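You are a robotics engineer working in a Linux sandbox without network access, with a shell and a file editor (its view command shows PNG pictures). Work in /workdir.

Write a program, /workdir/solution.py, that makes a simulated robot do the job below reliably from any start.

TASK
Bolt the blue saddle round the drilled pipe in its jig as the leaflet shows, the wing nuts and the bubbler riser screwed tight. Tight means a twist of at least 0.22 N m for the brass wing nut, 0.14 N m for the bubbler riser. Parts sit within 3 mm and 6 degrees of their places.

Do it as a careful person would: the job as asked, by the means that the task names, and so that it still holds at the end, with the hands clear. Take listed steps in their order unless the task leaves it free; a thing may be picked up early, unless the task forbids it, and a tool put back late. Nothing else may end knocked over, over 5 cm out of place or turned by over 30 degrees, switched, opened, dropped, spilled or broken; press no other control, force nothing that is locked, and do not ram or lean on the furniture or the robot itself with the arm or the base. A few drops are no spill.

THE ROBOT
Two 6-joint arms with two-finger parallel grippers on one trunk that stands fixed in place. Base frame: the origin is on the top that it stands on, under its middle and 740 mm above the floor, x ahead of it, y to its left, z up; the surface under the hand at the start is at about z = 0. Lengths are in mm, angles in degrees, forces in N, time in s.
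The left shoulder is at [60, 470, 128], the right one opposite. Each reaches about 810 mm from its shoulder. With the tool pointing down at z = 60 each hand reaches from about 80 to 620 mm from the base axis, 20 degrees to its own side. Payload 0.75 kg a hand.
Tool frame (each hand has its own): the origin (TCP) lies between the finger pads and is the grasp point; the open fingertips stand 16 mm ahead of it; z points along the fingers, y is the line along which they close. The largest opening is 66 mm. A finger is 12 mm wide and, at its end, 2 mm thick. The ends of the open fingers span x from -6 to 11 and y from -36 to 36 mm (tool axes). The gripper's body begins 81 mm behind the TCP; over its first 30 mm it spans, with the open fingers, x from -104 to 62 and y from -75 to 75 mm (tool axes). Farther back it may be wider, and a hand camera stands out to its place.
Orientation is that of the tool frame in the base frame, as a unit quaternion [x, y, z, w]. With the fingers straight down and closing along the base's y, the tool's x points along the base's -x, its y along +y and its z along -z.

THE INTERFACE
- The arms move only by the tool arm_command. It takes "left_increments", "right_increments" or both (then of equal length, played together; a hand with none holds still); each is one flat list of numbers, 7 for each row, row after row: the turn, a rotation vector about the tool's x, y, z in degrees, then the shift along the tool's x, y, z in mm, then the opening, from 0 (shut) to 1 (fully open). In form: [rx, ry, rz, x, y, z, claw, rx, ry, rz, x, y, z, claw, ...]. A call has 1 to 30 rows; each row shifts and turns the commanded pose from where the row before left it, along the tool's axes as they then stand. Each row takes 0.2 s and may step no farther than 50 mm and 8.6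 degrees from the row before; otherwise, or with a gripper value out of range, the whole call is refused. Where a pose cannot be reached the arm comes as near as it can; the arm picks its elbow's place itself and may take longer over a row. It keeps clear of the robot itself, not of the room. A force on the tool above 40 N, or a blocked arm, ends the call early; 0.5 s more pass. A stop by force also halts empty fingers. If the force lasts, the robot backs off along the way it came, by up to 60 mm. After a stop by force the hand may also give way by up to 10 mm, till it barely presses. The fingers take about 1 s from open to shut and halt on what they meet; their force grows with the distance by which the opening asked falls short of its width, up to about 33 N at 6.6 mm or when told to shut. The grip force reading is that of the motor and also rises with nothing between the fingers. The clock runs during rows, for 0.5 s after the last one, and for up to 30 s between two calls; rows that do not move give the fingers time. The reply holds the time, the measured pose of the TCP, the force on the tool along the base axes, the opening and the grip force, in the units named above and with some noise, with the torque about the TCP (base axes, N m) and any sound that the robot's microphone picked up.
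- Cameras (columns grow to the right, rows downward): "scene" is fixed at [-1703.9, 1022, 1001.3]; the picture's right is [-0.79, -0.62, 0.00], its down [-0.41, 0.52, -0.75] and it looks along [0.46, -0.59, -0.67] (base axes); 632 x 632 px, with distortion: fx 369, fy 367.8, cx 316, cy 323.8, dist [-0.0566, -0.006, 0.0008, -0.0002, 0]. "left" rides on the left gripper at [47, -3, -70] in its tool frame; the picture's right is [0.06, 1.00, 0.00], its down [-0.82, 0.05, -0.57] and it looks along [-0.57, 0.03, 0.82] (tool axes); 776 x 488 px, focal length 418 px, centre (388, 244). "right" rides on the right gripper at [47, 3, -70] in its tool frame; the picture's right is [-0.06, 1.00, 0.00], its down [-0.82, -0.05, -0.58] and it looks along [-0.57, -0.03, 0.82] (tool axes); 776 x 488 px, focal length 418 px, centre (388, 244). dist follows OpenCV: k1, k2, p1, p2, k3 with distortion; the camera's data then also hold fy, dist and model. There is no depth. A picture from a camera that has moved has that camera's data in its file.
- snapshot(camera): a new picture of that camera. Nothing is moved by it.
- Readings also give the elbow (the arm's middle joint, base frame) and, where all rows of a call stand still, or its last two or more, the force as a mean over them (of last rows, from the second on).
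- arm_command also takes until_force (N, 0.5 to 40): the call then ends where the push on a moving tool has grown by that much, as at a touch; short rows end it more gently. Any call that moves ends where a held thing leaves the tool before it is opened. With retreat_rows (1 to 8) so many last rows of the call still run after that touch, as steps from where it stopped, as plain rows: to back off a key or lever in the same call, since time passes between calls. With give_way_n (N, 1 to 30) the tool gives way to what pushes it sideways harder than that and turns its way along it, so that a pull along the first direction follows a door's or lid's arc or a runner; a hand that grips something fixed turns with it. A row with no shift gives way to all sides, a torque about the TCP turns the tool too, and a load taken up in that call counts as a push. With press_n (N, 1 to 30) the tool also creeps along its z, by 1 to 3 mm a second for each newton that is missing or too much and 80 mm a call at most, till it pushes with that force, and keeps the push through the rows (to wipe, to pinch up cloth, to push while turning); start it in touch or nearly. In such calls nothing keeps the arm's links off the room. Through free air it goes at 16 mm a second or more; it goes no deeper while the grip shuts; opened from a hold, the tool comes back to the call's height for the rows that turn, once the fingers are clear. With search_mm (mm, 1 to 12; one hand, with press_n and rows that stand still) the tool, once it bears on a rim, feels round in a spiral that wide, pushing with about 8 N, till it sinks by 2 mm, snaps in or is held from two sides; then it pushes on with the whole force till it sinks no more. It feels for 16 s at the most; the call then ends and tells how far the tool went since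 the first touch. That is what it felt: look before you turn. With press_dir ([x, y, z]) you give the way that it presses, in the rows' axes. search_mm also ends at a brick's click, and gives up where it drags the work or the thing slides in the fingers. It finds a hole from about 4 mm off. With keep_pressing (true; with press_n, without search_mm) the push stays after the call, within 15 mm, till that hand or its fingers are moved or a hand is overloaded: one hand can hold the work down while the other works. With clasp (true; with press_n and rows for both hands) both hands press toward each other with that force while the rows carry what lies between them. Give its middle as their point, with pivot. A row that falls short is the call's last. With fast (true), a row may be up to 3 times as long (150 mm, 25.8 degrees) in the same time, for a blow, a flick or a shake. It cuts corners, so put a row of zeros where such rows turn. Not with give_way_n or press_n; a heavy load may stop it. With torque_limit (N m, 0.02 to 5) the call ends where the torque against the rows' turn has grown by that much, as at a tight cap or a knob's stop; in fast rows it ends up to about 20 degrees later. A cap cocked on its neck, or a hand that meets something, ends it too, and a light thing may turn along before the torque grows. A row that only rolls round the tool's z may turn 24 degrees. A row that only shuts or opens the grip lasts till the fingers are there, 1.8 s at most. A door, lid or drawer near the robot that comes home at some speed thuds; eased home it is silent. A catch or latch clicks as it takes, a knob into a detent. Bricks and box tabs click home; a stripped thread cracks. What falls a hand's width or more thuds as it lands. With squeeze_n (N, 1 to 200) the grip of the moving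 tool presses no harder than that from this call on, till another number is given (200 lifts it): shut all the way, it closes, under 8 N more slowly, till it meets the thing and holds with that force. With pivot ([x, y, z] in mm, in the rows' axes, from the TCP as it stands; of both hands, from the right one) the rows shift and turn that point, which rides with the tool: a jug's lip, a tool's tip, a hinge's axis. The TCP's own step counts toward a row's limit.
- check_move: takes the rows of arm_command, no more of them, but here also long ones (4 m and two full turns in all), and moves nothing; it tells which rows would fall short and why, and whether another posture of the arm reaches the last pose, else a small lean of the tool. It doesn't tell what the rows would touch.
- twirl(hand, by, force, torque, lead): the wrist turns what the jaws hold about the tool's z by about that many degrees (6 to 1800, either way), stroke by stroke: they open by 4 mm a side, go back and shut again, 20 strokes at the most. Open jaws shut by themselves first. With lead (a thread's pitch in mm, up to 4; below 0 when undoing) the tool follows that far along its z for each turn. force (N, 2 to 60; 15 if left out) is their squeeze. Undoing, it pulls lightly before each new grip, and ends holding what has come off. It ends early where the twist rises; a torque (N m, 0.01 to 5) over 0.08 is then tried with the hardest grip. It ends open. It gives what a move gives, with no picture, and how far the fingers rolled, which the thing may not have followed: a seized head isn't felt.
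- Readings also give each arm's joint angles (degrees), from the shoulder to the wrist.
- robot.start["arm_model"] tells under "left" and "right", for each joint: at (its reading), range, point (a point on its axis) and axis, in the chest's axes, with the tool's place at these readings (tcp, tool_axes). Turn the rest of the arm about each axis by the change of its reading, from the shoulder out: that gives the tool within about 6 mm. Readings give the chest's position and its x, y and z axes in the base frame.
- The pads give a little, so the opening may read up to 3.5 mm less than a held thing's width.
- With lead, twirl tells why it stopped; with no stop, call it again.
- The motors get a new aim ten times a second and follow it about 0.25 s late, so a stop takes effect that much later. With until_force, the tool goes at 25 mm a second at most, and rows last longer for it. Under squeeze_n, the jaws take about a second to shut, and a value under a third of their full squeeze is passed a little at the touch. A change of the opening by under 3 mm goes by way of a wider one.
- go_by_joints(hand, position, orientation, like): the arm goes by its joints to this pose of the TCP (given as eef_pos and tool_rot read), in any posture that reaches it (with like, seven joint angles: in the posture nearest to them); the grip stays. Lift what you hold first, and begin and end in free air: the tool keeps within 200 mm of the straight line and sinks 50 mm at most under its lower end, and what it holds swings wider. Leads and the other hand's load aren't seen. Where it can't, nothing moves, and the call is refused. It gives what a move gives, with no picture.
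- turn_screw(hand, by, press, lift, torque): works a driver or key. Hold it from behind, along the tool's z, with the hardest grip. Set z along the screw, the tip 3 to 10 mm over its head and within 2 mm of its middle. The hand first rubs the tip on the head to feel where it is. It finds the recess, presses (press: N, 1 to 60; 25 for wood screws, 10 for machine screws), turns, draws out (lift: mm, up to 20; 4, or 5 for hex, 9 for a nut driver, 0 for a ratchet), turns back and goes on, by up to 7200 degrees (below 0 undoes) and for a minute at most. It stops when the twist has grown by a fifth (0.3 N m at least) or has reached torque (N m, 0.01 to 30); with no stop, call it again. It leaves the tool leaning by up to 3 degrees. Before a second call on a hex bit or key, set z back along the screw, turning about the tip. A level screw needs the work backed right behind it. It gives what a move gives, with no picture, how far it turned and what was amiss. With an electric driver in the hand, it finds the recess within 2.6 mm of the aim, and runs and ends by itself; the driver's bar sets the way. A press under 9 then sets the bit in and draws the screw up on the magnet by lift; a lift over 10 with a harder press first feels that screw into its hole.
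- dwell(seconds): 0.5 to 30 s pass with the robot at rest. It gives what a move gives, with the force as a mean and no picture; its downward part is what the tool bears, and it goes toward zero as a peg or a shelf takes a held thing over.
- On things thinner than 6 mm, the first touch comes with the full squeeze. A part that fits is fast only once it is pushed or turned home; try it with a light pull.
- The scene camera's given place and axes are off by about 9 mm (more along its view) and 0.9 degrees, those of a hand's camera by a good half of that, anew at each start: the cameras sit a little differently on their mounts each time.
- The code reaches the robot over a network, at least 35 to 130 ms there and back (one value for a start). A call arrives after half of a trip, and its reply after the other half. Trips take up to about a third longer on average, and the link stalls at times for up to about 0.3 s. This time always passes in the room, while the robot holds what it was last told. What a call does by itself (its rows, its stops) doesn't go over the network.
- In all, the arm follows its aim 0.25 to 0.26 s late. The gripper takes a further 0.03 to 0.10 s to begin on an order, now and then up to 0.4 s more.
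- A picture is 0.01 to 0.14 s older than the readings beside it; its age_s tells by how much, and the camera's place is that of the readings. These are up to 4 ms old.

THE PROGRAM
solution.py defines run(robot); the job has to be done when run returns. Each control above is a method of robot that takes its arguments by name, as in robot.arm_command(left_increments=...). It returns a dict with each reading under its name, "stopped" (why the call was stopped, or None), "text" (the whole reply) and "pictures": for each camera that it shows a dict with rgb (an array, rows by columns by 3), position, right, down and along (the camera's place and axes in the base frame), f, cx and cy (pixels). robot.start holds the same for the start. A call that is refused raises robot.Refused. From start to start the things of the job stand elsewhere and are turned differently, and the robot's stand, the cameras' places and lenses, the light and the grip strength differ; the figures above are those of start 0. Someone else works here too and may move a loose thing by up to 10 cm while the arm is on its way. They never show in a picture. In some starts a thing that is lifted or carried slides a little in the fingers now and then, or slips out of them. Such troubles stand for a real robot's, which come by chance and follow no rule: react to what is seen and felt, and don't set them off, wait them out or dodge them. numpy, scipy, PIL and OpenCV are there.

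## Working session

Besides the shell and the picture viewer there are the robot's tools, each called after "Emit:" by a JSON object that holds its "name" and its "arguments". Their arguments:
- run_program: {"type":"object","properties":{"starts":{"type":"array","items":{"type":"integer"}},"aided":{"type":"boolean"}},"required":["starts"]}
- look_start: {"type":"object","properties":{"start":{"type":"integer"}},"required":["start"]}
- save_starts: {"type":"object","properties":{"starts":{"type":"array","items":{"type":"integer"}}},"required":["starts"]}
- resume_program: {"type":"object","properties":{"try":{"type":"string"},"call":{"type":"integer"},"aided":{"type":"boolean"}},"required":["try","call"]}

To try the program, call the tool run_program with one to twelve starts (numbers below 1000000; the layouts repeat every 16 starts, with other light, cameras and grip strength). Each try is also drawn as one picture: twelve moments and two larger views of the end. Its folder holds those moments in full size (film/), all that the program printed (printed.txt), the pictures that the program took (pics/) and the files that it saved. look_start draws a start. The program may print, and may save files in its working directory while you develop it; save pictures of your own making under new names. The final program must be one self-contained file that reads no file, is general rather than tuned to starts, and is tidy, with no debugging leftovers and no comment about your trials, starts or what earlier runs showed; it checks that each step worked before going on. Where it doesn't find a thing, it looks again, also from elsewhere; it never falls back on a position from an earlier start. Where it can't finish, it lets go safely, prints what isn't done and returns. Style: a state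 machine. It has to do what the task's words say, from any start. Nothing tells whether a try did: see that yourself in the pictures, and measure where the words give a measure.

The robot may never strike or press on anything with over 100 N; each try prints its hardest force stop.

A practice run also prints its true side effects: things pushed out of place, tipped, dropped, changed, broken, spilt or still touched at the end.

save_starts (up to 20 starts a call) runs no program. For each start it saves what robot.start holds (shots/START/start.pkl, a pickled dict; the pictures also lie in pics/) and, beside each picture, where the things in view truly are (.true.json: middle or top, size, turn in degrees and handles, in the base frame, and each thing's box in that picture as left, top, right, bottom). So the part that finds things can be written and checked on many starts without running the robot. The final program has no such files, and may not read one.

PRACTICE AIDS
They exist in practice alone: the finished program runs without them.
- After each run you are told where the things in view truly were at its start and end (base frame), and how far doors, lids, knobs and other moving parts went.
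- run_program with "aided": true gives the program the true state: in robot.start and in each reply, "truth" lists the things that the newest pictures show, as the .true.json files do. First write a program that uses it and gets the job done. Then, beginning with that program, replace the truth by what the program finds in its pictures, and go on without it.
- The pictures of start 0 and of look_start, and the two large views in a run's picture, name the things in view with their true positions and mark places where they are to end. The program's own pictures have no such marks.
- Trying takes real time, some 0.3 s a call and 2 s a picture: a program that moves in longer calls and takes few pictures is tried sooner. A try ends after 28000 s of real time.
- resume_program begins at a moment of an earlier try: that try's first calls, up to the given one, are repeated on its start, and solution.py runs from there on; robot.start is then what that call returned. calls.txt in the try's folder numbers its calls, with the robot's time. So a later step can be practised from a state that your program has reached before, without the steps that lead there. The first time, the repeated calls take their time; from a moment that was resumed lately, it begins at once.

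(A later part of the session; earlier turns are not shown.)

View /workdir/v/a.png

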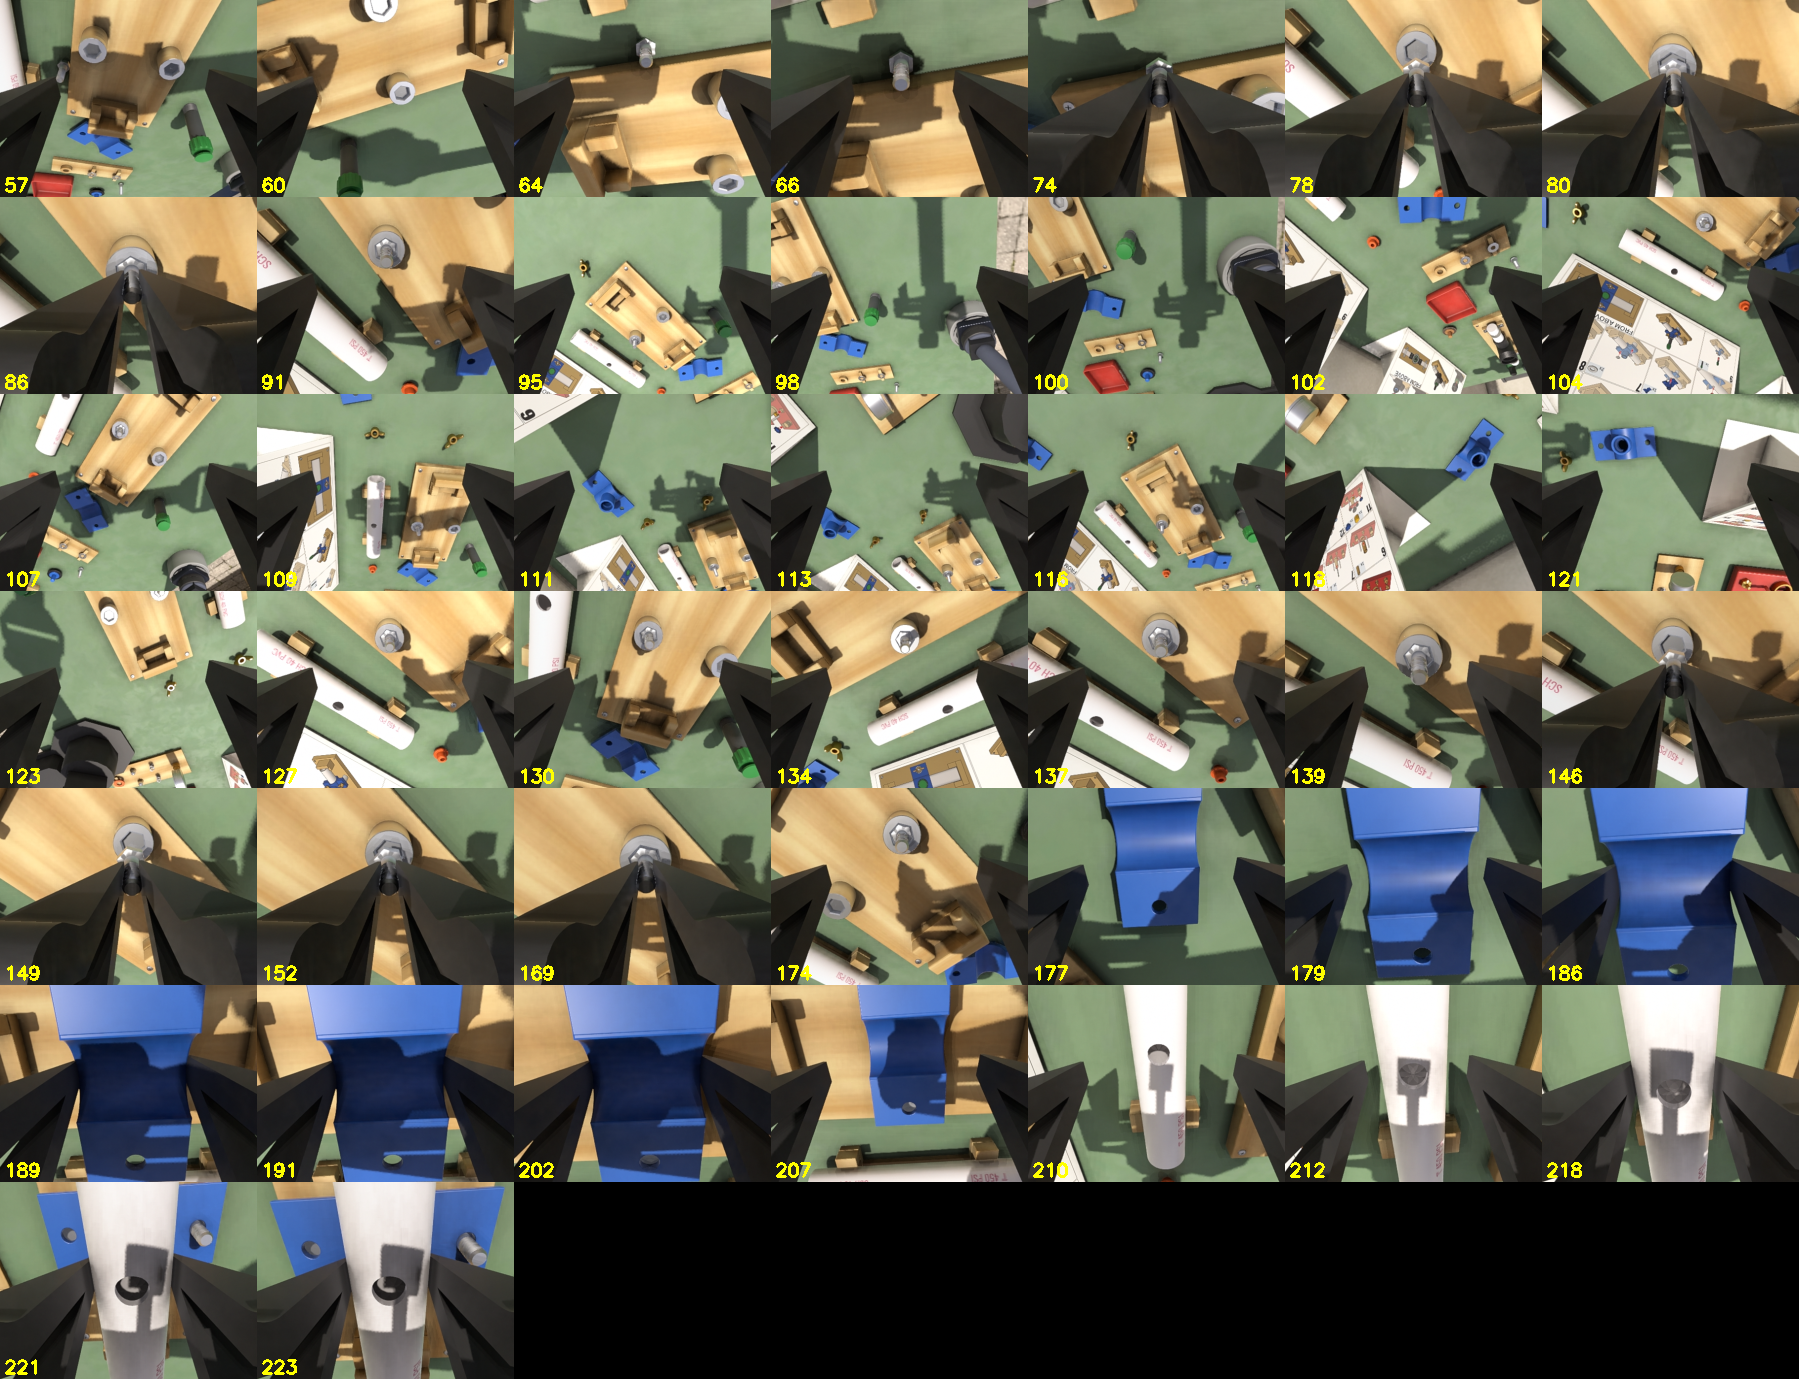

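```bash
cd /workdir; cat src/i_find.py; cat dev/lib.py
```

```text
# ---------------------------------------------------------------- finding things in pictures

def hiders(picture, thing, others):
    """Those of the other things that may stand between the camera and this one."""
    eye, sight = picture.camera[:3, 3], thing.middle - picture.camera[:3, 3]
    line = eye + np.linspace(0, 1, 30)[:, None] * sight
    return [other.body(picture) for other in others if other.distance(line).min() < thing.kind.size]


def shown(picture, points, thing, others):
    """Which points of a thing are in the picture and not behind other things."""
    seen = apply(picture.view, points)
    free = picture.shows(picture.project(seen)) & (seen[:, 2] > 20)
    free[free] = ~hidden(seen[free], hiders(picture, thing, others))
    return free


def best_views(pictures, thing, others, count):
    """The pictures that show most of a thing."""
    points = apply(thing.pose, thing.mesh.cloud[::max(1, len(thing.mesh.cloud) // 40)])
    shares = np.array([shown(picture, points, thing, others).mean() for picture in pictures])
    worth = (shares > 0.4) * shares ** 2 / [norm(picture.camera[:3, 3] - points.mean(0)) for picture in pictures]
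    return [pictures[i] for i in np.argsort(worth)[::-1][:count] if worth[i] > 0]


def hue_share(pictures, thing):
    """The share of a thing's visible surface that has its hues."""
    shares = []
    for picture in pictures:
        mask = picture.silhouette([thing.body(picture)]) & ~picture.blind
        pixels = np.argwhere(cv2.erode(mask.astype(np.uint8), np.ones((3, 3))))[:, ::-1]
        shares += [picture.likeness(thing.kind.hues.values(), pixels).mean()] if len(pixels) else []
    return float(np.mean(shares)) if shares else 0.0


def refine(pictures, thing, sigmas, others=(), reaches=(4, 2.5, 1.5, 1.0, 1.0), centre=None):
    """The thing fitted to the pictures. The sigmas tell how far it may be off along and about the axes of centre.
    Its merit tells how well its outline fits, and its evidence also how much of that outline is in view."""
    centre = pose(*thing.middle) if centre is None else centre
    screens = [(p, *body, False) for p in pictures for body in hiders(p, thing, others)]

    def placed(x):
        return centre @ pose(*x) @ inv(centre) @ thing.pose

    fit = Fit(lambda x: [(p, thing.mesh, p.view @ placed(x), True) for p in pictures] + screens,
              np.zeros(6), np.zeros(6), precision(sigmas), reaches, spacing=3.0 if thing.kind.small else 6.0)
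    support = sum(fit.support[i] * fit.seen[i] for i in fit.seen) / (sum(fit.seen.values()) + 15)
    fitted = Thing(thing.mesh, placed(fit.x), thing.kind)
    fitted.support, fitted.share = support, hue_share(pictures, fitted)
    fitted.last = np.float64(fit.support.get(len(pictures) - 1, 0))
    fitted.merit = support * min(1.0, 0.3 + 1.5 * fitted.share)
    fitted.evidence = (fitted.merit - 0.2) * sum(fit.seen.values())
    return fitted


def identify(pictures, kind, point, span, attitudes, others=(), rise=0.0):
    """The likeliest pose of a thing within span of a point, or None. Its height is known but for rise."""
    views = best_views(pictures, Thing(kind.mesh, pose(*point) @ attitudes[0], kind), others, 3)
    if not views:
        return None
    scale = min(norm(apply(p.view, point + 10 * UP)) for p in views) / views[0].f
    spread = 4 if max(kind.size / 12, span / 8) > 2 * scale else 2
    shifts = grid(*[about(span, 0.8 * spread * scale)] * 2, about(rise, 2 * spread * scale))

    def slid(start):
        outlines = [Outline(p, kind.mesh, p.view @ start, spacing=max(3, kind.size / scale / 9)) for p in views]
        merit = sum(o.weights.sum() * o.sweep(o.picture.view @ start, shifts @ o.picture.camera[:3, :3], spread)
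                    for o in outlines) / (sum(o.weights.sum() for o in outlines) + 5)
        return merit.max(), pose(*shifts[merit.argmax()]) @ start

    def best(starts, count):
        """Fit from the likeliest few that differ."""
        places = []
        for _, place in sorted(map(slid, starts), key=lambda entry: -entry[0]):
            if len(places) < count and not any(kind.alike(place, other) for other in places):
                places.append(place)
        leans = [10 if rise else 0.5 if lean_of(place) < 1 else 5 for place in places]
        return [refine(views, Thing(kind.mesh, place, kind), (5, 5, 1.5 + rise / 4, lean, lean, 10), others)
                for place, lean in zip(places, leans)]

    def merit(thing):
        """Standing is likelier than lying, and nothing stands on its head on top of the work."""
        lean = lean_of(thing.pose)
        return thing.merit * (1.05 if lean < 3 else 0.8 if rise and lean > 150 else 1)

    fallen = kind.topples and len(attitudes) > len(kind.upright)
    thing = max(best([pose(*point) @ attitude for attitude in attitudes], 5 if fallen or rise else 2), key=merit)
    if fallen and not rise and 0.35 < thing.merit < 0.75:
        spot = pose(*point[:2], apply(thing.pose, kind.mesh.points)[:, 2].min())
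        tips = [pose(rx=rx, ry=ry) for angle in (12, 26) for rx, ry, _ in circle(angle, 0, 8)]
        thing = max(thing, *best([spot @ kind.grounded(tip @ thing.pose) for tip in tips], 2), key=merit)
    return thing


def turned_to_hole(pictures, pipe):
    """The pipe's pose, rolled so that its hole is where the pictures show it, or else at the side that they don't show."""
    axes = pose(*pipe.pose[:3, 3], rz=np.degrees(np.arctan2(pipe.pose[1, 0], pipe.pose[0, 0])))
    rolls, disc = about(180, 2), np.r_[circle(2, PIPE_RADIUS, 4), circle(4.2, PIPE_RADIUS - 0.5, 8)]
    places = [axes @ pose(x, rx=roll) for x, roll in grid(about(6, 2), rolls)]
    spots = np.array([apply(place, disc) for place in places])
    total, views = np.zeros(len(places)), np.zeros(len(places))
    for picture in pictures:
        pixels = [picture.project(apply(picture.view, spots + x * axes[:3, 0])) for x in (0, -15, 15)]
        hole, left, right = (picture.look_up(picture.smooth[..., 1], p).mean(1) + 10 for p in pixels)
        facing = (unit(picture.camera[:3, 3] - spots[:, 0]) * [place[:3, 2] for place in places]).sum(1)
        weight = np.all([picture.shows(p).all(1) for p in pixels], 0) * np.maximum(facing - 0.25, 0)
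        total, views = total + weight * (1 - hole / np.minimum(left, right)), views + weight
    darkness = total / (views + 0.1)
    best = darkness.argmax() if darkness.max() > 0.25 else (views - 1e-3 * np.array([lean_of(p) for p in places])).argmin()
    print('  hole', darkness.max().round(2), six(inv(axes) @ places[best]))  #dbg
    return places[best]


def roll_by_print(picture, axes):
    """How far the pipe is rolled about the x of some level axes, told by the red print along it; None if none shows."""
    angles, ends = about(110, 1), np.r_[-80:-46:0.5, 46:80:0.5]
    normals = np.c_[0 * angles, -np.sin(np.radians(angles)), np.cos(np.radians(angles))] @ axes[:3, :3].T
    spots = axes[:3, 3] + PIPE_RADIUS * normals[:, None] + ends[:, None] * axes[:3, 0]
    pixels = picture.project(apply(picture.view, spots))
    bare = picture.shows(pixels) & ((unit(picture.camera[:3, 3] - spots) * normals[:, None]).sum(-1) > 0.2)
    chroma = picture.look_up(picture.chroma, pixels).astype(float)
    bare &= chroma[..., 0] > chroma[..., 1] - 0.1
    if bare.sum() < 500:
        return None
    ink = bare * np.clip(chroma.sum(-1) - np.median(chroma[bare].sum(-1)) - 0.04, 0, 0.3)
    ink = ink.sum(1) / (bare.sum(1) + 10)
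    near = np.abs(angles - angles[np.convolve(ink, np.ones(19), "same").argmax()]) < 14
    print('  ink', ink[near].mean().round(3), ink[~near].mean().round(3), bare[near].sum(1).min())  #dbg
    if ink[near].mean() < 0.008 + 3 * ink[~near].mean() or bare[near].sum(1).min() < 30:
        return None
    middle = np.average(angles[near], weights=ink[near])
    return middle - np.sign(middle) * PRINT_ANGLE


def blobs(pictures, kind, known, area, count, levels=(0,)):
    """Points within area (x0, x1, y0, y1), at some levels, over which the pictures show a kind's hues."""
    step = max(2.0, kind.radius / 10)
    xs, ys = np.arange(*area[:2], step), np.arange(*area[2:], step)
    points = grid(levels, xs, ys)[:, [1, 2, 0]]
    sums = np.zeros((len(kind.hues), 2, len(points)))
    for picture in pictures:
        taken = picture.silhouette([thing.body(picture) for thing in known], 3)
        for (total, views), (height, hue) in zip(sums, kind.hues.items()):
            seen = apply(picture.view, points + height * UP)
            pixels = picture.project(seen)
            free = np.flatnonzero(picture.shows(pixels) & (seen[:, 2] > 20) & ~picture.look_up(taken, pixels))
            weight = (300 / norm(seen[free])) ** 2
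            total[free] += weight * picture.likeness([hue], pixels[free])
            views[free] += weight

    def share(layer, radius):
        total, views = ([cv2.GaussianBlur(level, (0, 0), radius / 2 / step) for level in a.reshape(-1, len(xs), len(ys))]
                        for a in layer)
        return np.ravel(total) / (np.ravel(views) + 0.25)

    merit = np.max([share(layer, kind.radius) - share(layer, 3 * kind.radius) for layer in sums], 0)
    for thing in known:
        if thing.mesh is LEAFLET:
            merit[thing.distance(points + UP) < 14] = 0
    found = []
    while len(found) < count and merit.max() > 0.02:
        found.append(points[merit.argmax()])
        merit[norm((points - found[-1]) * [1, 1, 0.5]) < min(1.8 * kind.radius, 60)] = 0
    return found


def square(point, span):
    return point[0] - span, point[0] + span, point[1] - span, point[1] + span


def leads(pictures, kind, known, area, fallen):
    """Where and how a thing may lie, as arguments for identify: on the table or a board, or fallen onto the work."""
    boards = [thing for thing in known if thing.mesh in BOARDS and (fallen or thing.mesh is RACK and kind.small)]
    others = [thing for thing in known if thing not in boards]
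    ridges = [apply(board.pose, (0, y, 0)) * [1, 1, 0] for board in boards if board.mesh is RACK for y in RIDGES]
    points = [point for point in ridges if kind is WASHERS and area[0] < point[0] < area[1] and area[2] < point[1] < area[3]
              and all(thing.distance(point + 17 * UP) > 5 for thing in others)]
    for point in points + blobs(pictures, kind, others, area, 14 if not fallen else 10 if kind.small else 4):
        attitudes = kind.upright
        if fallen:
            floor = max([BOARDS[board.mesh] for board in boards if board.distance(point + UP) < 0], default=0)
            attitudes = attitudes + [pose(z=floor) @ attitude for attitude in kind.fallen + (attitudes if floor else [])]
        yield point, 9 if kind.size < 50 else 0.45 * kind.size, attitudes, others
    for jig in (board for board in boards if board.mesh is JIG and kind.small):
        x0, x1, y0, y1 = square(jig.pose[:2, 3], 120)
        shared = max(x0, area[0]), min(x1, area[1]), max(y0, area[2]), min(y1, area[3])
        doubles = [thing for thing in others if thing.kind and thing.kind.resembles(kind)]
        if min(np.diff(shared)[::2]) > 10:
            for point in blobs(pictures, kind, doubles, shared, 3, range(24, 96, 8)):
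                yield point + min(kind.hues) * UP, 7, kind.tumbled, others, 12


def search(pictures, kind, known, area, count=1, fallen=False, least=0.45):
    """Up to count things of a kind in an area, the likeliest first."""
    found = []
    for lead in leads(pictures, kind, known, area, fallen):
        thing = identify(pictures, kind, *lead)
        if thing and not (kind.small and any(thing.pierces(board) for board in known if board.mesh in BOARDS)):
            found = sorted([*found, thing], key=lambda t: -t.merit)
        found = [t for i, t in enumerate(found) if all(norm(t.middle - u.middle) > kind.size for u in found[:i])][:count]
        if len(found) == count and found[-1].merit > 0.7:
            break
    found = [thing for thing in found if thing.merit > least]
    for pipe in found if kind is PIPES else ():
        pipe.pose = turned_to_hole(pictures, pipe)
    return found


def mat_hue(pictures):
    """The hue of the bench's mat, which fills most of the pictures."""
    chroma = np.concatenate([picture.chroma[~picture.blind][::50] for picture in pictures], dtype=float)
    counts, xs, ys = np.histogram2d(*chroma.T, bins=about(0.8, 0.02))
    i, k = np.unravel_index(cv2.GaussianBlur(counts, (0, 0), 1.5).argmax(), counts.shape)
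    return xs[i] + 0.01, ys[k] + 0.01, 0.07


def mat_share(pictures, points):
    """For each row of points, the share of the mat in what the pictures show there."""
    hue, total, views = mat_hue(pictures), 0, 1
    for picture in pictures:
        seen = apply(picture.view, points)
        pixels = picture.project(seen)
        free = picture.shows(pixels) & (seen[..., 2] > 20)
        total, views = total + (free * picture.likeness([hue], pixels)).sum(-1), views + free.sum(-1)
    return total / views


def spot_leaflet(pictures, near):
    """A leaflet that stands at the edge of the bench."""
    shifts, best = grid(about(130, 3), about(260, 8), [0]), (0, pose(*near))
    face = grid([5], about(200, 40), [0, 40, 80]) @ [[1, 0, 0], [0, 1, 0], [0.58, 0, 1]]
    covered = np.exp(-8 * mat_share(pictures, face + [*near, 0] + shifts[:, None]))
    for yaw in about(7.5, 1.5):
        start = pose(*near, rz=yaw)
        merit = covered * sum(Outline(p, LEAFLET, p.view @ start, spacing=25, whole=True).sweep(
            p.view @ start, shifts @ p.camera[:3, :3], 4) for p in pictures)
        best = max(best, (merit.max(), pose(*shifts[merit.argmax()]) @ start), key=lambda entry: entry[0])
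    return Thing(LEAFLET, best[1], merit=best[0])


def free_spot(pictures, things):
    """A patch of bare mat, in easy reach, on which a part can be set down."""
    spots = np.array([radial(azimuth, radius, 0)[:3, 3] for azimuth, radius in grid(range(-25, 90, 4), range(240, 480, 20))])
    room = np.min([thing.distance(spots + 4 * UP) for thing in things], 0)
    bare = mat_share(pictures, spots[:, None] + np.concatenate([circle(radius, 0, 12) for radius in (20, 45, 70)]))
    return spots[(np.minimum(room, 130) + 200 * bare - np.abs(norm(spots[:, :2] - SHOULDER[:2]) - 350) / 5).argmax()]
import glob,sys,os
sys.path.insert(0,'/workdir/dev')
for _f in sorted(glob.glob('/workdir/src/[a-y]_*.py')): exec(compile(open(_f).read(),_f,'exec'))
from data import *
from sheet import sheet
np.set_printoptions(suppress=True,linewidth=170,precision=2)
def pic(v):
    d=dict(v['cam']);d['rgb']=cv2.imread(v['file'])[...,::-1]
    return Picture(d,v.get('opening',66))
def _develop(self,data,opening):
    p=Picture(data,opening);self.register(p);return p
Arm.develop=_develop
Arm.camera_as_read=staticmethod(camT)
def draw(p,items,scale=2,box=None,pad=15,gain=1.0,spacing=3):
    """items: (mesh,t)"""
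    im=cv2.resize(np.clip(p.rgb[...,::-1]*float(gain),0,255).astype(np.uint8),None,fx=scale,fy=scale,interpolation=cv2.INTER_CUBIC);allp=[]
    for k,(m,t) in enumerate(items):
        o=Outline(p,m,t,[it for j,it in enumerate(items) if j!=k],spacing)
        if not len(o.points): continue
        px,_=o.place(t)
        if k==0: allp.append(px)
        for u in (px+.5)*scale-.5: cv2.circle(im,(int(round(u[0]*8)),int(round(u[1]*8))),6,[(0,0,255),(255,0,255),(0,255,255),(255,255,0)][k%4],-1,cv2.LINE_AA,3)
    if box=='auto' and allp:
        a=np.concatenate(allp);box=[*np.maximum(a.min(0)-pad,0),*(a.max(0)+pad)]
    if box is not None and box!='auto':
        b=[max(0,int(x*scale)) for x in box];im=im[b[1]:b[3],b[0]:b[2]]
    return im
def shape_ba(build,P,free,pics,ts,reaches=(3,2,1.5,1,1,1),pose_info=None,others=None,sig=1.0,spacing=3):
    """ts: poses of the object in each camera; each is refined freely (with a weak prior)."""
    P=dict(P);ts=list(ts);n=len(free);P0=dict(P);t0=list(ts)
    for reach in reaches:
        M=build(P);dM=[(build({**P,k:P[k]+.01}).points-M.points)/.01 for k in free]
        H=np.eye(n)/sig**2;g=np.array([P0[k]-P[k] for k in free])/sig**2;blocks=[];rms=[]
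        for j,(p,t) in enumerate(zip(pics,ts)):
            o=Outline(p,M,t,others[j] if others else (),spacing)
            if len(o.points)<5: blocks.append(None);continue
            px,nr=o.place(t);off,cl=p.edges_near(px,nr,reach)
            f=lambda pts,tt:(p.project(apply(tt,pts))*nr).sum(1)
            b,Jp=slopes(lambda x:f(o.points,nudged(t,x)),np.zeros(6))
            e=M.ends[o.edges]
            Js=np.stack([(f(o.points+.01*(d[e[:,0]]*(1-o.share)+d[e[:,1]]*o.share),t)-b)/.01 for d in dM],1)
            w=o.weights*cl/(1+(off/(.55*reach))**2);rms.append(np.sqrt((w*off**2).sum()/w.sum()))
            I=np.eye(6)*.01 if pose_info is None else pose_info
            A=Jp.T@(Jp*w[:,None])+I;B=Jp.T@(Js*w[:,None]);c=Jp.T@(w*off)+I@gap(t0[j],t)
            H+=Js.T@(Js*w[:,None])-B.T@np.linalg.solve(A,B);g+=Js.T@(w*off)-B.T@np.linalg.solve(A,c);blocks.append((A,B,c))
        d=np.linalg.solve(H,g)
        for k,x in zip(free,d): P[k]+=x
        ts=[t if b is None else nudged(t,np.linalg.solve(b[0],b[2]-b[1]@d)) for t,b in zip(ts,blocks)]
    print('rms',round(np.mean(rms),3),{k:round(float(P[k]),2) for k in P})
    return P,ts
def dark_blind(p):
    p.blind=cv2.dilate(cv2.morphologyEx((p.smooth.max(2)-p.smooth.min(2)<12).astype(np.uint8)*(p.smooth.max(2)<75),cv2.MORPH_OPEN,np.ones((15,15))),np.ones((9,9)))>0
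    return p
def offline(run,x=None):
    """registered pictures of a run, the calibration and all truth seen"""
    V,L=load(run)
    if x is None: x=pickle.load(open(run+'/cal.pkl','rb'))
    A=Arm.__new__(Arm);A.offsets,A.mount,A.base=Calibration.chain(x);C=Calibration(A);C.x=x
    P=[A.develop(dict(v['cam'],rgb=cv2.imread(v['file'])[...,::-1]),v['opening']) for v in V if v['side']=='right']
    T={}
    for n,k,r in L:
        for o in r.get('truth') or []: T.setdefault((o['name'],*np.round(o['centre'][:2],-1)),o)
    return A,C,P,list(T.values())
import io
class _Log: pass
class _U(pickle.Unpickler):
    def persistent_load(s,k): return globals().get('Trouble' if k[1]=='Gone' else k[1])
    def find_class(s,m,n): return globals()[n] if n in globals() and not m.startswith(('numpy','builtins')) else super().find_class(m,n)
def truth(n): return ''
def checkpoint(*a): pass
def job_at(run,call=None):
    """the checkpointed Job of a run (the last one by default)"""
    exec(compile(open('/workdir/src/z_job.py').read(),'z_job','exec'),globals())
    S=pickle.load(open(f'/workdir/runs/{run}/states.pkl','rb'))
    J=_U(io.BytesIO(S[call or max(S)][1])).load();A=J.hand.arm
    if not hasattr(A,'skew'):
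        A.skew=np.zeros(6);A.skew_weight=np.eye(6)*1e9;C=J.hand.calibration
        C.sightings=[(forward(q)@CAMERA_MOUNT,a,b) for q,a,b in C.sightings]
    return J
def shots(run,J,ids):
    V,L=load('/workdir/runs/'+run);out=[]
    for i in ids:
        v=V[i];p=J.hand.arm.develop(dict(v['cam'],rgb=cv2.imread(v['file'])[...,::-1]),v['opening']);p.truth=v['truth'] or [];p.index=i;out.append(p)
    return out
def crop(p,point,mm,items=(),size=350,gain=1.0,spacing=4,label=''):
    c=apply(p.view,point);u=p.project(c);r=mm*p.f/max(c[2],10)
    im=draw(p,[(t.mesh,p.view@t.pose) for t in items],4,gain=gain,spacing=spacing)
    M=np.array([[size/8/r,0,-(u[0]-r)*size/2/r],[0,size/8/r,-(u[1]-r)*size/2/r]])
    im=cv2.warpAffine(im,M,(size,size),flags=cv2.INTER_AREA);cv2.putText(im,f'{getattr(p,"index","")} {label}',(3,14),0,.5,(0,255,255),1);return im
def recal(run,J):
    """replace the job's calibration by a replay of the survey's with the present code"""
    V,L=load('/workdir/runs/'+run);A=J.hand.arm
    A.offsets,A.mount,A.base=Calibration.chain(np.zeros(17));C=J.hand.calibration=Calibration(A)
    dev=lambda v:A.develop(dict(v['cam'],rgb=cv2.imread(v['file'])[...,::-1]),v['opening'])
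    P=[dev(v) for v in V[:13]]
    next((i for i in (0,9,12,1) if C.spot_jig(P[i],np.array([300,-200.]))),None)
    for p in P: A.register(p);C.see_jig(p)
    for v in V[13:20]: C.see_jig(dev(v))
    J.hand.move_jig()
```

```bash
cd /workdir; cat src/h_kinds.py; cat dev/wrap.py; cat dev/data.py
```

```text
# ---------------------------------------------------------------- kinds of things

PALE, STEEL, BLACK, WOOD = (0.0, 0.0, 0.085), (0.04, -0.06, 0.1), (-0.04, -0.02, 0.08), (0.15, -0.3, 0.12)
BRASS, ORANGE, GREEN, BLUE = (0.1, -0.58, 0.2), (0.65, -0.42, 0.24), (-0.52, -0.45, 0.19), (-0.4, 0.48, 0.25)
UP = np.array([0.0, 0.0, 1.0])


class Grip:
    """The pads close on a handle of a part; the fingertips reach past its middle by depth.

    tool is the hand's pose in the part's frame as it comes, and hold the part's pose in the hand's frame afterwards:
    a part that is taken askew comes square between the pads.
    """

    def __init__(self, handle, depth, yaw=0, tilt=0, roll=0, skew=0):
        self.handle, self.point, self.width = handle, handle.point, handle.width
        self.depth, self.angles = depth, (yaw, tilt, roll, skew)
        self.cost = handle.cost + 1.5 * handle.depths.index(depth) + abs(skew) / 5
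        self.straight = np.hypot(tilt, roll) < 35 and not handle.cost
        self.pad = np.array([PAD_X, 0, FINGERTIP - depth])
        self.opening = min(self.width + (12 if handle.cost < 4 else 8), FULL_OPENING)
        outer, inner = pose(*self.point, rz=yaw) @ pose(rx=roll), pose(ry=tilt) @ DOWN @ pose(*-self.pad)
        self.tool, self.hold = outer @ pose(rx=skew) @ inner, inv(outer @ inner)


class Handle:
    """A place where a part can be gripped. With no yaws it is round."""

    def __init__(self, point, width, depths, yaws=None, rolls=(0,), tilts=range(-48, 49, 12), skews=(0,), cost=0.0):
        self.point, self.width, self.depths = np.array(point, float), width, depths
        self.yaws, self.rolls, self.tilts, self.skews, self.cost = yaws, rolls, tilts, skews, cost

    def grips(self, place, topples):
        """The grips from above, with the part at a place."""
        upright, level = lean_of(place) < 10, np.degrees(np.arctan2(place[2, 1], place[2, 0]))
        yaws = self.yaws or np.arange(0, 360, 15) + (0 if upright else level)
        tilts = range(-180, 180, 6) if topples and not upright else self.tilts
        angles = grid(yaws, tilts, self.rolls, self.skews)
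        turns = Rotation.from_euler("ZXY", np.c_[angles[:, 0], angles[:, 2] + angles[:, 3], angles[:, 1]], degrees=True)
        return [Grip(self, depth, *row) for row in angles[turns.apply(UP) @ place[2, :3] > 0.5] for depth in self.depths]


class Kind:
    """How to know a thing: its shape, its hues by height, the turn after which it looks the same,
    the radius of the blob that it makes, and the heights at which it may stand."""

    def __init__(self, name, mesh, hues, period, radius, heights=(0.0,), handles=(), topples=True):
        self.name, self.mesh, self.hues, self.period, self.radius = name, mesh, hues, period, radius
        self.heights, self.handles, self.topples = heights, handles, topples
        self.middle = (mesh.points.min(0) + mesh.points.max(0)) / 2
        self.size = norm(mesh.points - self.middle).max()
        self.small = self.size < 30

    def resembles(self, other):
        return any(norm(np.subtract(a, b)[:2]) < 0.15 for a in self.hues.values() for b in other.hues.values())

    def yaws(self, period):
        count = max(int(np.ceil(np.radians(period) * self.size / 5)), 1)
        return np.arange(count) * period / count

    def twins(self, place):
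        """The poses in which it looks the same."""
        return [place @ pose(rz=yaw) for yaw in range(0, 360, self.period or 15)]

    def alike(self, a, b):
        """Whether it looks much the same in two poses, apart from their x and y."""
        spin = wrap(yaw_of(inv(a) @ b), self.period or 1)
        return angle_between(a[:3, 2], b[:3, 2]) < 15 and abs(spin) < 15 and abs(a[2, 3] - b[2, 3]) < 6

    @cached_property
    def faces(self):
        """The normals of its hull, each divided by that face's distance from the centre of weight."""
        normals, offsets = np.split(self.mesh.hull, [3], 1)
        return normals / -(offsets + normals @ self.mesh.cloud.mean(0)[:, None])

    def settled(self, ups):
        """For each direction of it that points up as it is let go on the table, the one that does in the end."""
        for _ in range(12):
            ups = -unit(self.faces[(ups @ self.faces.T).argmin(1)])
        return ups

    def grounded(self, attitude):
        """Its pose on the table, with its middle over the origin."""
        return frame([*-attitude[:2, :3] @ self.middle, -(self.mesh.points @ attitude[2, :3]).min()], attitude)

    @cached_property
    def upright(self):
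        """Its poses when it stands as it should."""
        return [pose(z=z, rz=yaw) for z in self.heights for yaw in self.yaws(self.period)]

    @cached_property
    def fallen(self):
        """Its poses when it lies in some other way."""
        rests, twins = [UP], np.array(self.twins(np.eye(4)))[:, :3, :3]
        for up in self.settled(unit(grid(*[about(1, 0.25) + 0.01] * 3))) if self.topples else ():
            if angle_between((twins @ up)[:, None], np.array(rests)).min() > 14:
                rests.append(up)
        return [pose(rz=yaw) @ self.grounded(pose(0, 0, 0, *swing_to(up, UP)))
                for up in rests[1:] for yaw in self.yaws(360 if up[2] > -0.999 else self.period)]

    @cached_property
    def tumbled(self):
        """Its poses about its middle when it leans on something."""
        leans = range(0, 145 if self.topples else 91, 18)
        tips = [tip for lean in leans for tip in circle(lean, 0, 1 + int(20 * np.sin(np.radians(lean))))]
        return [pose(0, 0, 0, *tip) @ pose(rz=spin) @ pose(*-self.middle)
                for tip in tips for spin in range(0, self.period or 1, 30)]


ACROSS, ALONG = (-90, 90), (0, 180)
BOLTS = Kind("bolt", BOLT, {8: PALE}, 60, 7, handles=[
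    Handle((0, 0, 24), 8, (7,)), Handle((0, 0, 20), 8, (3.5, 2, 0.5), cost=2),
    Handle((0, 0, 12), 8, (3.5, 2), cost=5), Handle((0, 0, 2.6), 14, (4, 2), cost=6)])
LOWERS = Kind("lower saddle half", LOWER, {15: BLUE}, 180, 45, handles=[
    Handle((0, 0, 3.5), 48, (2,), ACROSS), Handle((0, 0, 0.5), 23.5, (2, 0), ALONG, cost=1),
    *(Handle((0, y, 17), 48, (6, 1), ACROSS, cost=4) for y in (-42, -21, 21, 42)),
    *(Handle((x, 0, 3.4), 6.8, (6,), ALONG, ACROSS, cost=1) for x in (-17, 17)),
    *(Handle((x, y, 17.4), 4.6, (6,), ALONG, ACROSS, cost=8) for x in (-17, 17) for y in (-32, 32))])
PIPES = Kind("pipe", PIPE, {25: PALE}, 180, 90, (PIPE_RADIUS, 25.0), topples=False, handles=[
    Handle((x, 0, 0), 2 * PIPE_RADIUS, (4.5,), ALONG, range(-180, 180, 12), cost=abs(x) / 3) for x in (0, -20, 20, -42, 42)])
GROMMETS = Kind("grommet", GROMMET, {13: ORANGE}, 0, 9, (0.0, 8.0), handles=[
    Handle((0, 0, 17.5), 14, (4.5, 2.5, 0.5)), Handle((0, 0, 9.6), 22, (5.5, 3.5, 1.5), cost=3),
    Handle((0, 0, 10.6), 21.2, (2,), range(0, 360, 30), ACROSS, cost=9)])
OUTLETS = Kind("saddle outlet", OUTLET, {12: BLUE}, 180, 45, handles=[
    Handle((0, 0, 37), 29, (8,), ALONG), Handle((0, 0, 37), 29, (8, 4), cost=1),
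    *(Handle((0, y, 4), 48, (6, 1), ACROSS, cost=6) for y in (-42, -21, 21, 42)),
    *(Handle((x, y, 2.3), 4.6, (6,), ALONG, ACROSS, cost=8) for x in (-17, 17) for y in (-32, 32))])
WASHERS = Kind("washer", WASHER, {1: STEEL, 17: STEEL}, 0, 9, (0.0, 16.0), topples=False, handles=[
    Handle((0, 0, 0.9), 20, (5.5, 3.5, 2, 0.5, -0.7), tilts=(0, 12, 24, 36))])
NUTS = Kind("wing nut", NUT, {10: BRASS}, 180, 9, handles=[
    Handle((0, 0, 6), 14.5, (3, 0.5), ALONG, skews=(0, -12, 12, -24, 24)), Handle((0, 0, 19), 34.5, (4, 2, 0), ACROSS, cost=2),
    Handle((0, 0, 6), 14.5, (3, 0.5), (-165, -150, -30, -15, 15, 30, 150, 165), cost=4),
    Handle((0, 0, 6.3), 12.7, (0.5, -2), ALONG, ACROSS, skews=(0, -15, 15), cost=9),
    Handle((0, 0, -0.5), 16.3, (3, 1), (-120, -90, -60, 60, 90, 120), cost=9),
    *(Handle((x, 0, 19), 8.5, (3, 1), ACROSS, cost=12) for x in (-13, 13))])
RISERS = Kind("bubbler riser", RISER, {15: BLACK, 78: GREEN}, 0, 12, handles=[
    Handle((0, 0, 72), 26.3, (8, 5)), *(Handle((0, 0, z), 21, (7, 4), cost=4) for z in (48, 20))])
RACKS = Kind("washer board", RACK, {8: WOOD}, 360, 70, topples=False)
CRADLES = Kind("pipe rest", CRADLE, {10: WOOD}, 180, 90, topples=False)


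class Thing:
    """Something on the bench. A part that is fitted also has a seat: its pose in the jig's frame."""

    def __init__(self, mesh, place, kind=None, merit=1.0):
        self.mesh, self.pose, self.kind, self.merit = mesh, place, kind, merit
        self.seat = None

    @property
    def middle(self):
        return apply(self.pose, self.kind.middle)

    def distance(self, points):
        """How far points lie outside its box."""
        planes = self.mesh.box.planes
        return (apply(inv(self.pose), points) @ planes[:, :3].T + planes[:, 3]).max(-1)

    def pierces(self, other):
        """Whether it would have to stand inside another thing."""
        points = apply(inv(self.pose) @ other.pose, other.mesh.cloud)
        points = points[norm(points - self.kind.middle) < self.kind.size]
        return bool(((points @ self.mesh.hull[:, :3].T + self.mesh.hull[:, 3]).max(1) < -3.5).any())

    def body(self, picture):
        return self.mesh, picture.view @ self.pose

    def grips(self):
        return [grip for handle in self.kind.handles for grip in handle.grips(self.pose, self.kind.topples)]

    def pinches(self):
        """Makeshift grips on whatever of it stands out toward the hand, for a part that lies in a tight spot."""
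        grips, tips = [], [tip for lean in (0, 18, 34, 50) for tip in circle(lean, 0, 1 + lean // 3)]
        for tip, spin, reach in product(tips, range(0, 360, 20), (5, 9)):
            axes = self.pose[:3, :3].T @ turn(tip) @ turn([0, 0, spin])
            points = self.mesh.cloud @ axes
            end = points[:, 2].max() - reach
            points = points[points[:, 2] > end]
            aside = np.abs(points[:, 0] - points[:, 0].mean())
            across, core = points[aside < 6, 1], points[(aside < 4) & (points[:, 2] > end + 2)]
            if len(core):
                left, right = core[core[:, 1] < across.min() + 0.8], core[core[:, 1] > across.max() - 0.8]
                pairs = [(a, b) for a in left for b in right if angle_between(b - a, [0, 1, 0]) < 20]
                if pairs and 2 < np.ptp(across) < 50:
                    point = np.mean(pairs, (0, 1))
                    point[1], depth = (across.min() + across.max()) / 2, point[2] - end
                    yaw, roll, tilt = Rotation.from_matrix(axes).as_euler("ZXY", degrees=True)
                    grips.append(Grip(Handle(axes @ point, np.ptp(across), (depth,), cost=30 - reach), depth, yaw, tilt, roll))
        return grips


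# ---------------------------------------------------------------- the leaflet's steps

class Step:
    """A part and its seat in the jig's frame.

    On its way down the part passes gates: heights over its seat at which it must be centred, on the seat or on the
    part of an earlier step. It is let go at the height release, and then has some play along and about its axes.
    A part with a thread has its pitch, the twist that makes it tight, and the handle by which it is turned.
    """

    def __init__(self, kind, seat, gates, release, play, pitch=0.0, twist=0.0, handle=None):
        self.kind, self.seat, self.gates, self.release, self.play = kind, seat, gates, release, np.array(play)
        self.entry, self.base = gates[0]
        self.pitch, self.twist, self.handle = pitch, twist, handle
        self.part, self.tight, self.passes, self.turned = None, False, 0, 0.0

    @property
    def height(self):
        return self.part.seat[2, 3] - self.seat[2, 3]

    @property
    def done(self):
        return bool(self.part) and (self.tight or not self.twist)

    def mouth(self):
        """Where its part, as it truly sits, takes the next one: at its top, or at the grommet's flange."""
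        return apply(self.part.seat, (9.6 if self.kind is GROMMETS else self.kind.mesh.points[:, 2].max()) * UP)[:2]

    def aim(self):
        """The seat, centred on the part that it is entered on."""
        return frame([*self.base.mouth(), self.seat[2, 3]], self.seat) if self.base else self.seat

    def settle(self, along=0.0):
        """Note that its part has been brought square into its seat, but for a shift along the pipe."""
        self.part.seat = pose(y=along, rz=yaw_of(self.part.seat) - yaw_of(self.seat)) @ self.seat

    def sits_well(self):
        """Whether its part is in its place. The pipe may have rolled, since it can be turned back where it lies."""
        seat = self.part.seat
        centred = self.kind is not GROMMETS or norm(self.mouth() - self.base.mouth()) < 1.6
        return (centred and norm(seat[:2, 3] - self.aim()[:2, 3]) < 3.5 and self.height < max(self.release, 0) + 3
                and lean_of(seat) < (35 if self.kind is PIPES else 4 + 2 * self.play[3]))


def leaflet_steps():
    sides = (POST_X, -POST_X)
    bolts = [Step(BOLTS, pose(x, 0, POST_TOP - 5), [(5, None)], -2, (0.7, 0.7, 0.3, 1.5, 1.5, 10)) for x in sides]
    lower = Step(LOWERS, pose(z=25.5, rz=90), [(25.6, None)], -1, (1, 1, 1, 1.5, 1.5, 1.5))
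    pipe = Step(PIPES, pose(z=47.6, rz=90), [(20, None)], 2, (1, 0.5, 0.7, 4, 0.5, 0.5))
    grommet = Step(GROMMETS, pose(z=55.8), [(8.5, pipe), (2.5, pipe)], 0.5, (1, 1, 1, 5, 5, 1))
    outlet = Step(OUTLETS, pose(z=49.3, rz=90), [(16.9, None), (7, grommet)], 0.7, (1, 1, 1, 3, 1, 1))
    washers = [Step(WASHERS, pose(x, 0, 54.4), [(11.8, bolt)], 4, (0.7, 0.7, 2, 5, 5, 1)) for x, bolt in zip(sides, bolts)]
    nuts = [Step(NUTS, pose(x, 0, 56.2), [(10, bolt)], 7, (0.7, 0.7, 1.5, 1.5, 1.5, 12), 1.25, 0.22,
                 Handle((0, 0, 10), 14.5, (3,))) for x, bolt in zip(sides, bolts)]
    riser = Step(RISERS, pose(z=82.6), [(10.8, outlet)], 6, (1, 1, 1.5, 1.5, 1.5, 1), 1.81, 0.14, RISERS.handles[0])
    return [*bolts, lower, pipe, grommet, outlet, *washers, *nuts, riser]


# ======== dev wrapper
import pickle, contextlib, traceback, io, base64, zlib, sys, time as _time
np.set_printoptions(suppress=True, linewidth=200, precision=2)
class Log:
    def __init__(s,r): s.r=r; s.start=r.start; s.log=[('start',{},s.strip(r.start))]; s.Refused=r.Refused; s.n=0; s.shots=0; s.fits=[]; s.states={}; s.last_truth=r.start.get('truth') or []
    def strip(s,d): return {k:({c:{a:b for a,b in p.items() if a!='rgb'} for c,p in v.items()} if k=='pictures' else v) for k,v in d.items()}
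    def __getattr__(s,n):
        if n.startswith('__'): raise AttributeError(n)
        def f(**kw):
            s.n+=1
            d=getattr(s.r,n)(**kw); s.log.append((n,kw,s.strip(d))); s.shots+=n=='snapshot'
            if d.get('truth'): s.last_truth=d['truth']
            if d.get('stopped') or 'out of reach' in d['text'] or d.get('sound') or d.get('sounds'): print('   !',s.n,d.get('stopped'),[l for l in d['text'].split('\n') if not l.startswith(('left_','right_','chest','time'))])
            return d
        return f
_look=Arm.look
def _look2(s):
    p=_look(s);p.index=LOG.shots-1;return p
Arm.look=_look2
_refine=refine
def refine(pictures,thing,*a,**k):
    r=_refine(pictures,thing,*a,**k)
    LOG.fits.append((thing.kind.name,[(getattr(p,'index',-1),p.view@r.pose,p.view@thing.pose) for p in pictures],r.merit,r.pose));return r
def _shared():
    out={k:v for k,v in globals().items() if isinstance(v,(Mesh,Kind))}
    return {**out,'LOG':LOG}
class _P(pickle.Pickler):
    def persistent_id(s,o):
        if isinstance(o,(Mesh,Kind,Log)): return next((('g',k) for k,v in _shared().items() if v is o),None)
        if isinstance(o,type) and globals().get(o.__name__) is o and o.__module__==Arm.__module__: return ('g',o.__name__)
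        if isinstance(o,Picture): return ('g','_nothing')
_nothing=None
class _U(pickle.Unpickler):
    def persistent_load(s,k): return globals()[k[1]]
def checkpoint(name,obj):
    b=io.BytesIO();_P(b).dump(obj);LOG.states[CALL0+LOG.n]=(name,b.getvalue());print(f'== {name} @ call {CALL0+LOG.n} shot {LOG.shots}')
def restored():
    return _U(io.BytesIO(zlib.decompress(base64.b64decode(STATE)))).load()
def truth(name):
    return [(o['centre'],o['yaw'],o['tilt'],o['foot_top_z']) for o in LOG.last_truth if o['name'].endswith(name)]
CALL0=globals().get('CALL0',0);STATE=globals().get('STATE')
_body=globals().get('body') or run
def run(robot):
    robot=Log(robot);globals()['LOG']=robot;t0=_time.process_time()
    try:
        with open('out.txt','w') as f, contextlib.redirect_stdout(f):
            try: _body(robot)
            except Exception: traceback.print_exc(file=f); print('CRASH',traceback.format_exc()[-200:])
    finally:
        pickle.dump(robot.log,open('log.pkl','wb'));pickle.dump(robot.fits,open('fits.pkl','wb'));pickle.dump(robot.states,open('states.pkl','wb'))
    print(''.join(open('out.txt').readlines()[-2:])[-300:],'cpu',round(_time.process_time()-t0))
import pickle,glob,cv2,numpy as np,json
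def load(run):
    """list of dict(name, side, rgb, cam data, q, opening, readings)"""
    d=glob.glob(f'/workdir/runs/{run:03d}_*')[0] if isinstance(run,int) else run
    log=pickle.load(open(d+'/log.pkl','rb'))
    files=sorted(f for f in glob.glob(d+'/pics/*.png')+glob.glob(d+'/shots/*.png') if not f.split('/')[-1].startswith('000_'))
    out=[];last=log[0][2];k=0
    files=sorted(files,key=lambda f:int(f.split('/')[-1].split('_')[0]));ns=sum(n=='snapshot' for n,_,_ in log);files=files[len(files)-ns:]
    for n,kw,r in log[1:]:
        if n=='snapshot':
            side=kw['camera'];c=r['pictures'][side]
            out.append(dict(file=files[k],side=side,cam=c,read=last,truth=r.get('truth'),q=np.delete(last[side+'_joint angles'],2),opening=last[side+'_opening']));k+=1
        elif 'right_eef_pos' in r: last=r
    return out,log
def camT(c):
    T=np.eye(4);T[:3,:3]=np.array([c['right'],c['down'],c['along']]).T
    u,_,v=np.linalg.svd(T[:3,:3]);T[:3,:3]=u@v;T[:3,3]=c['position'];return T
```

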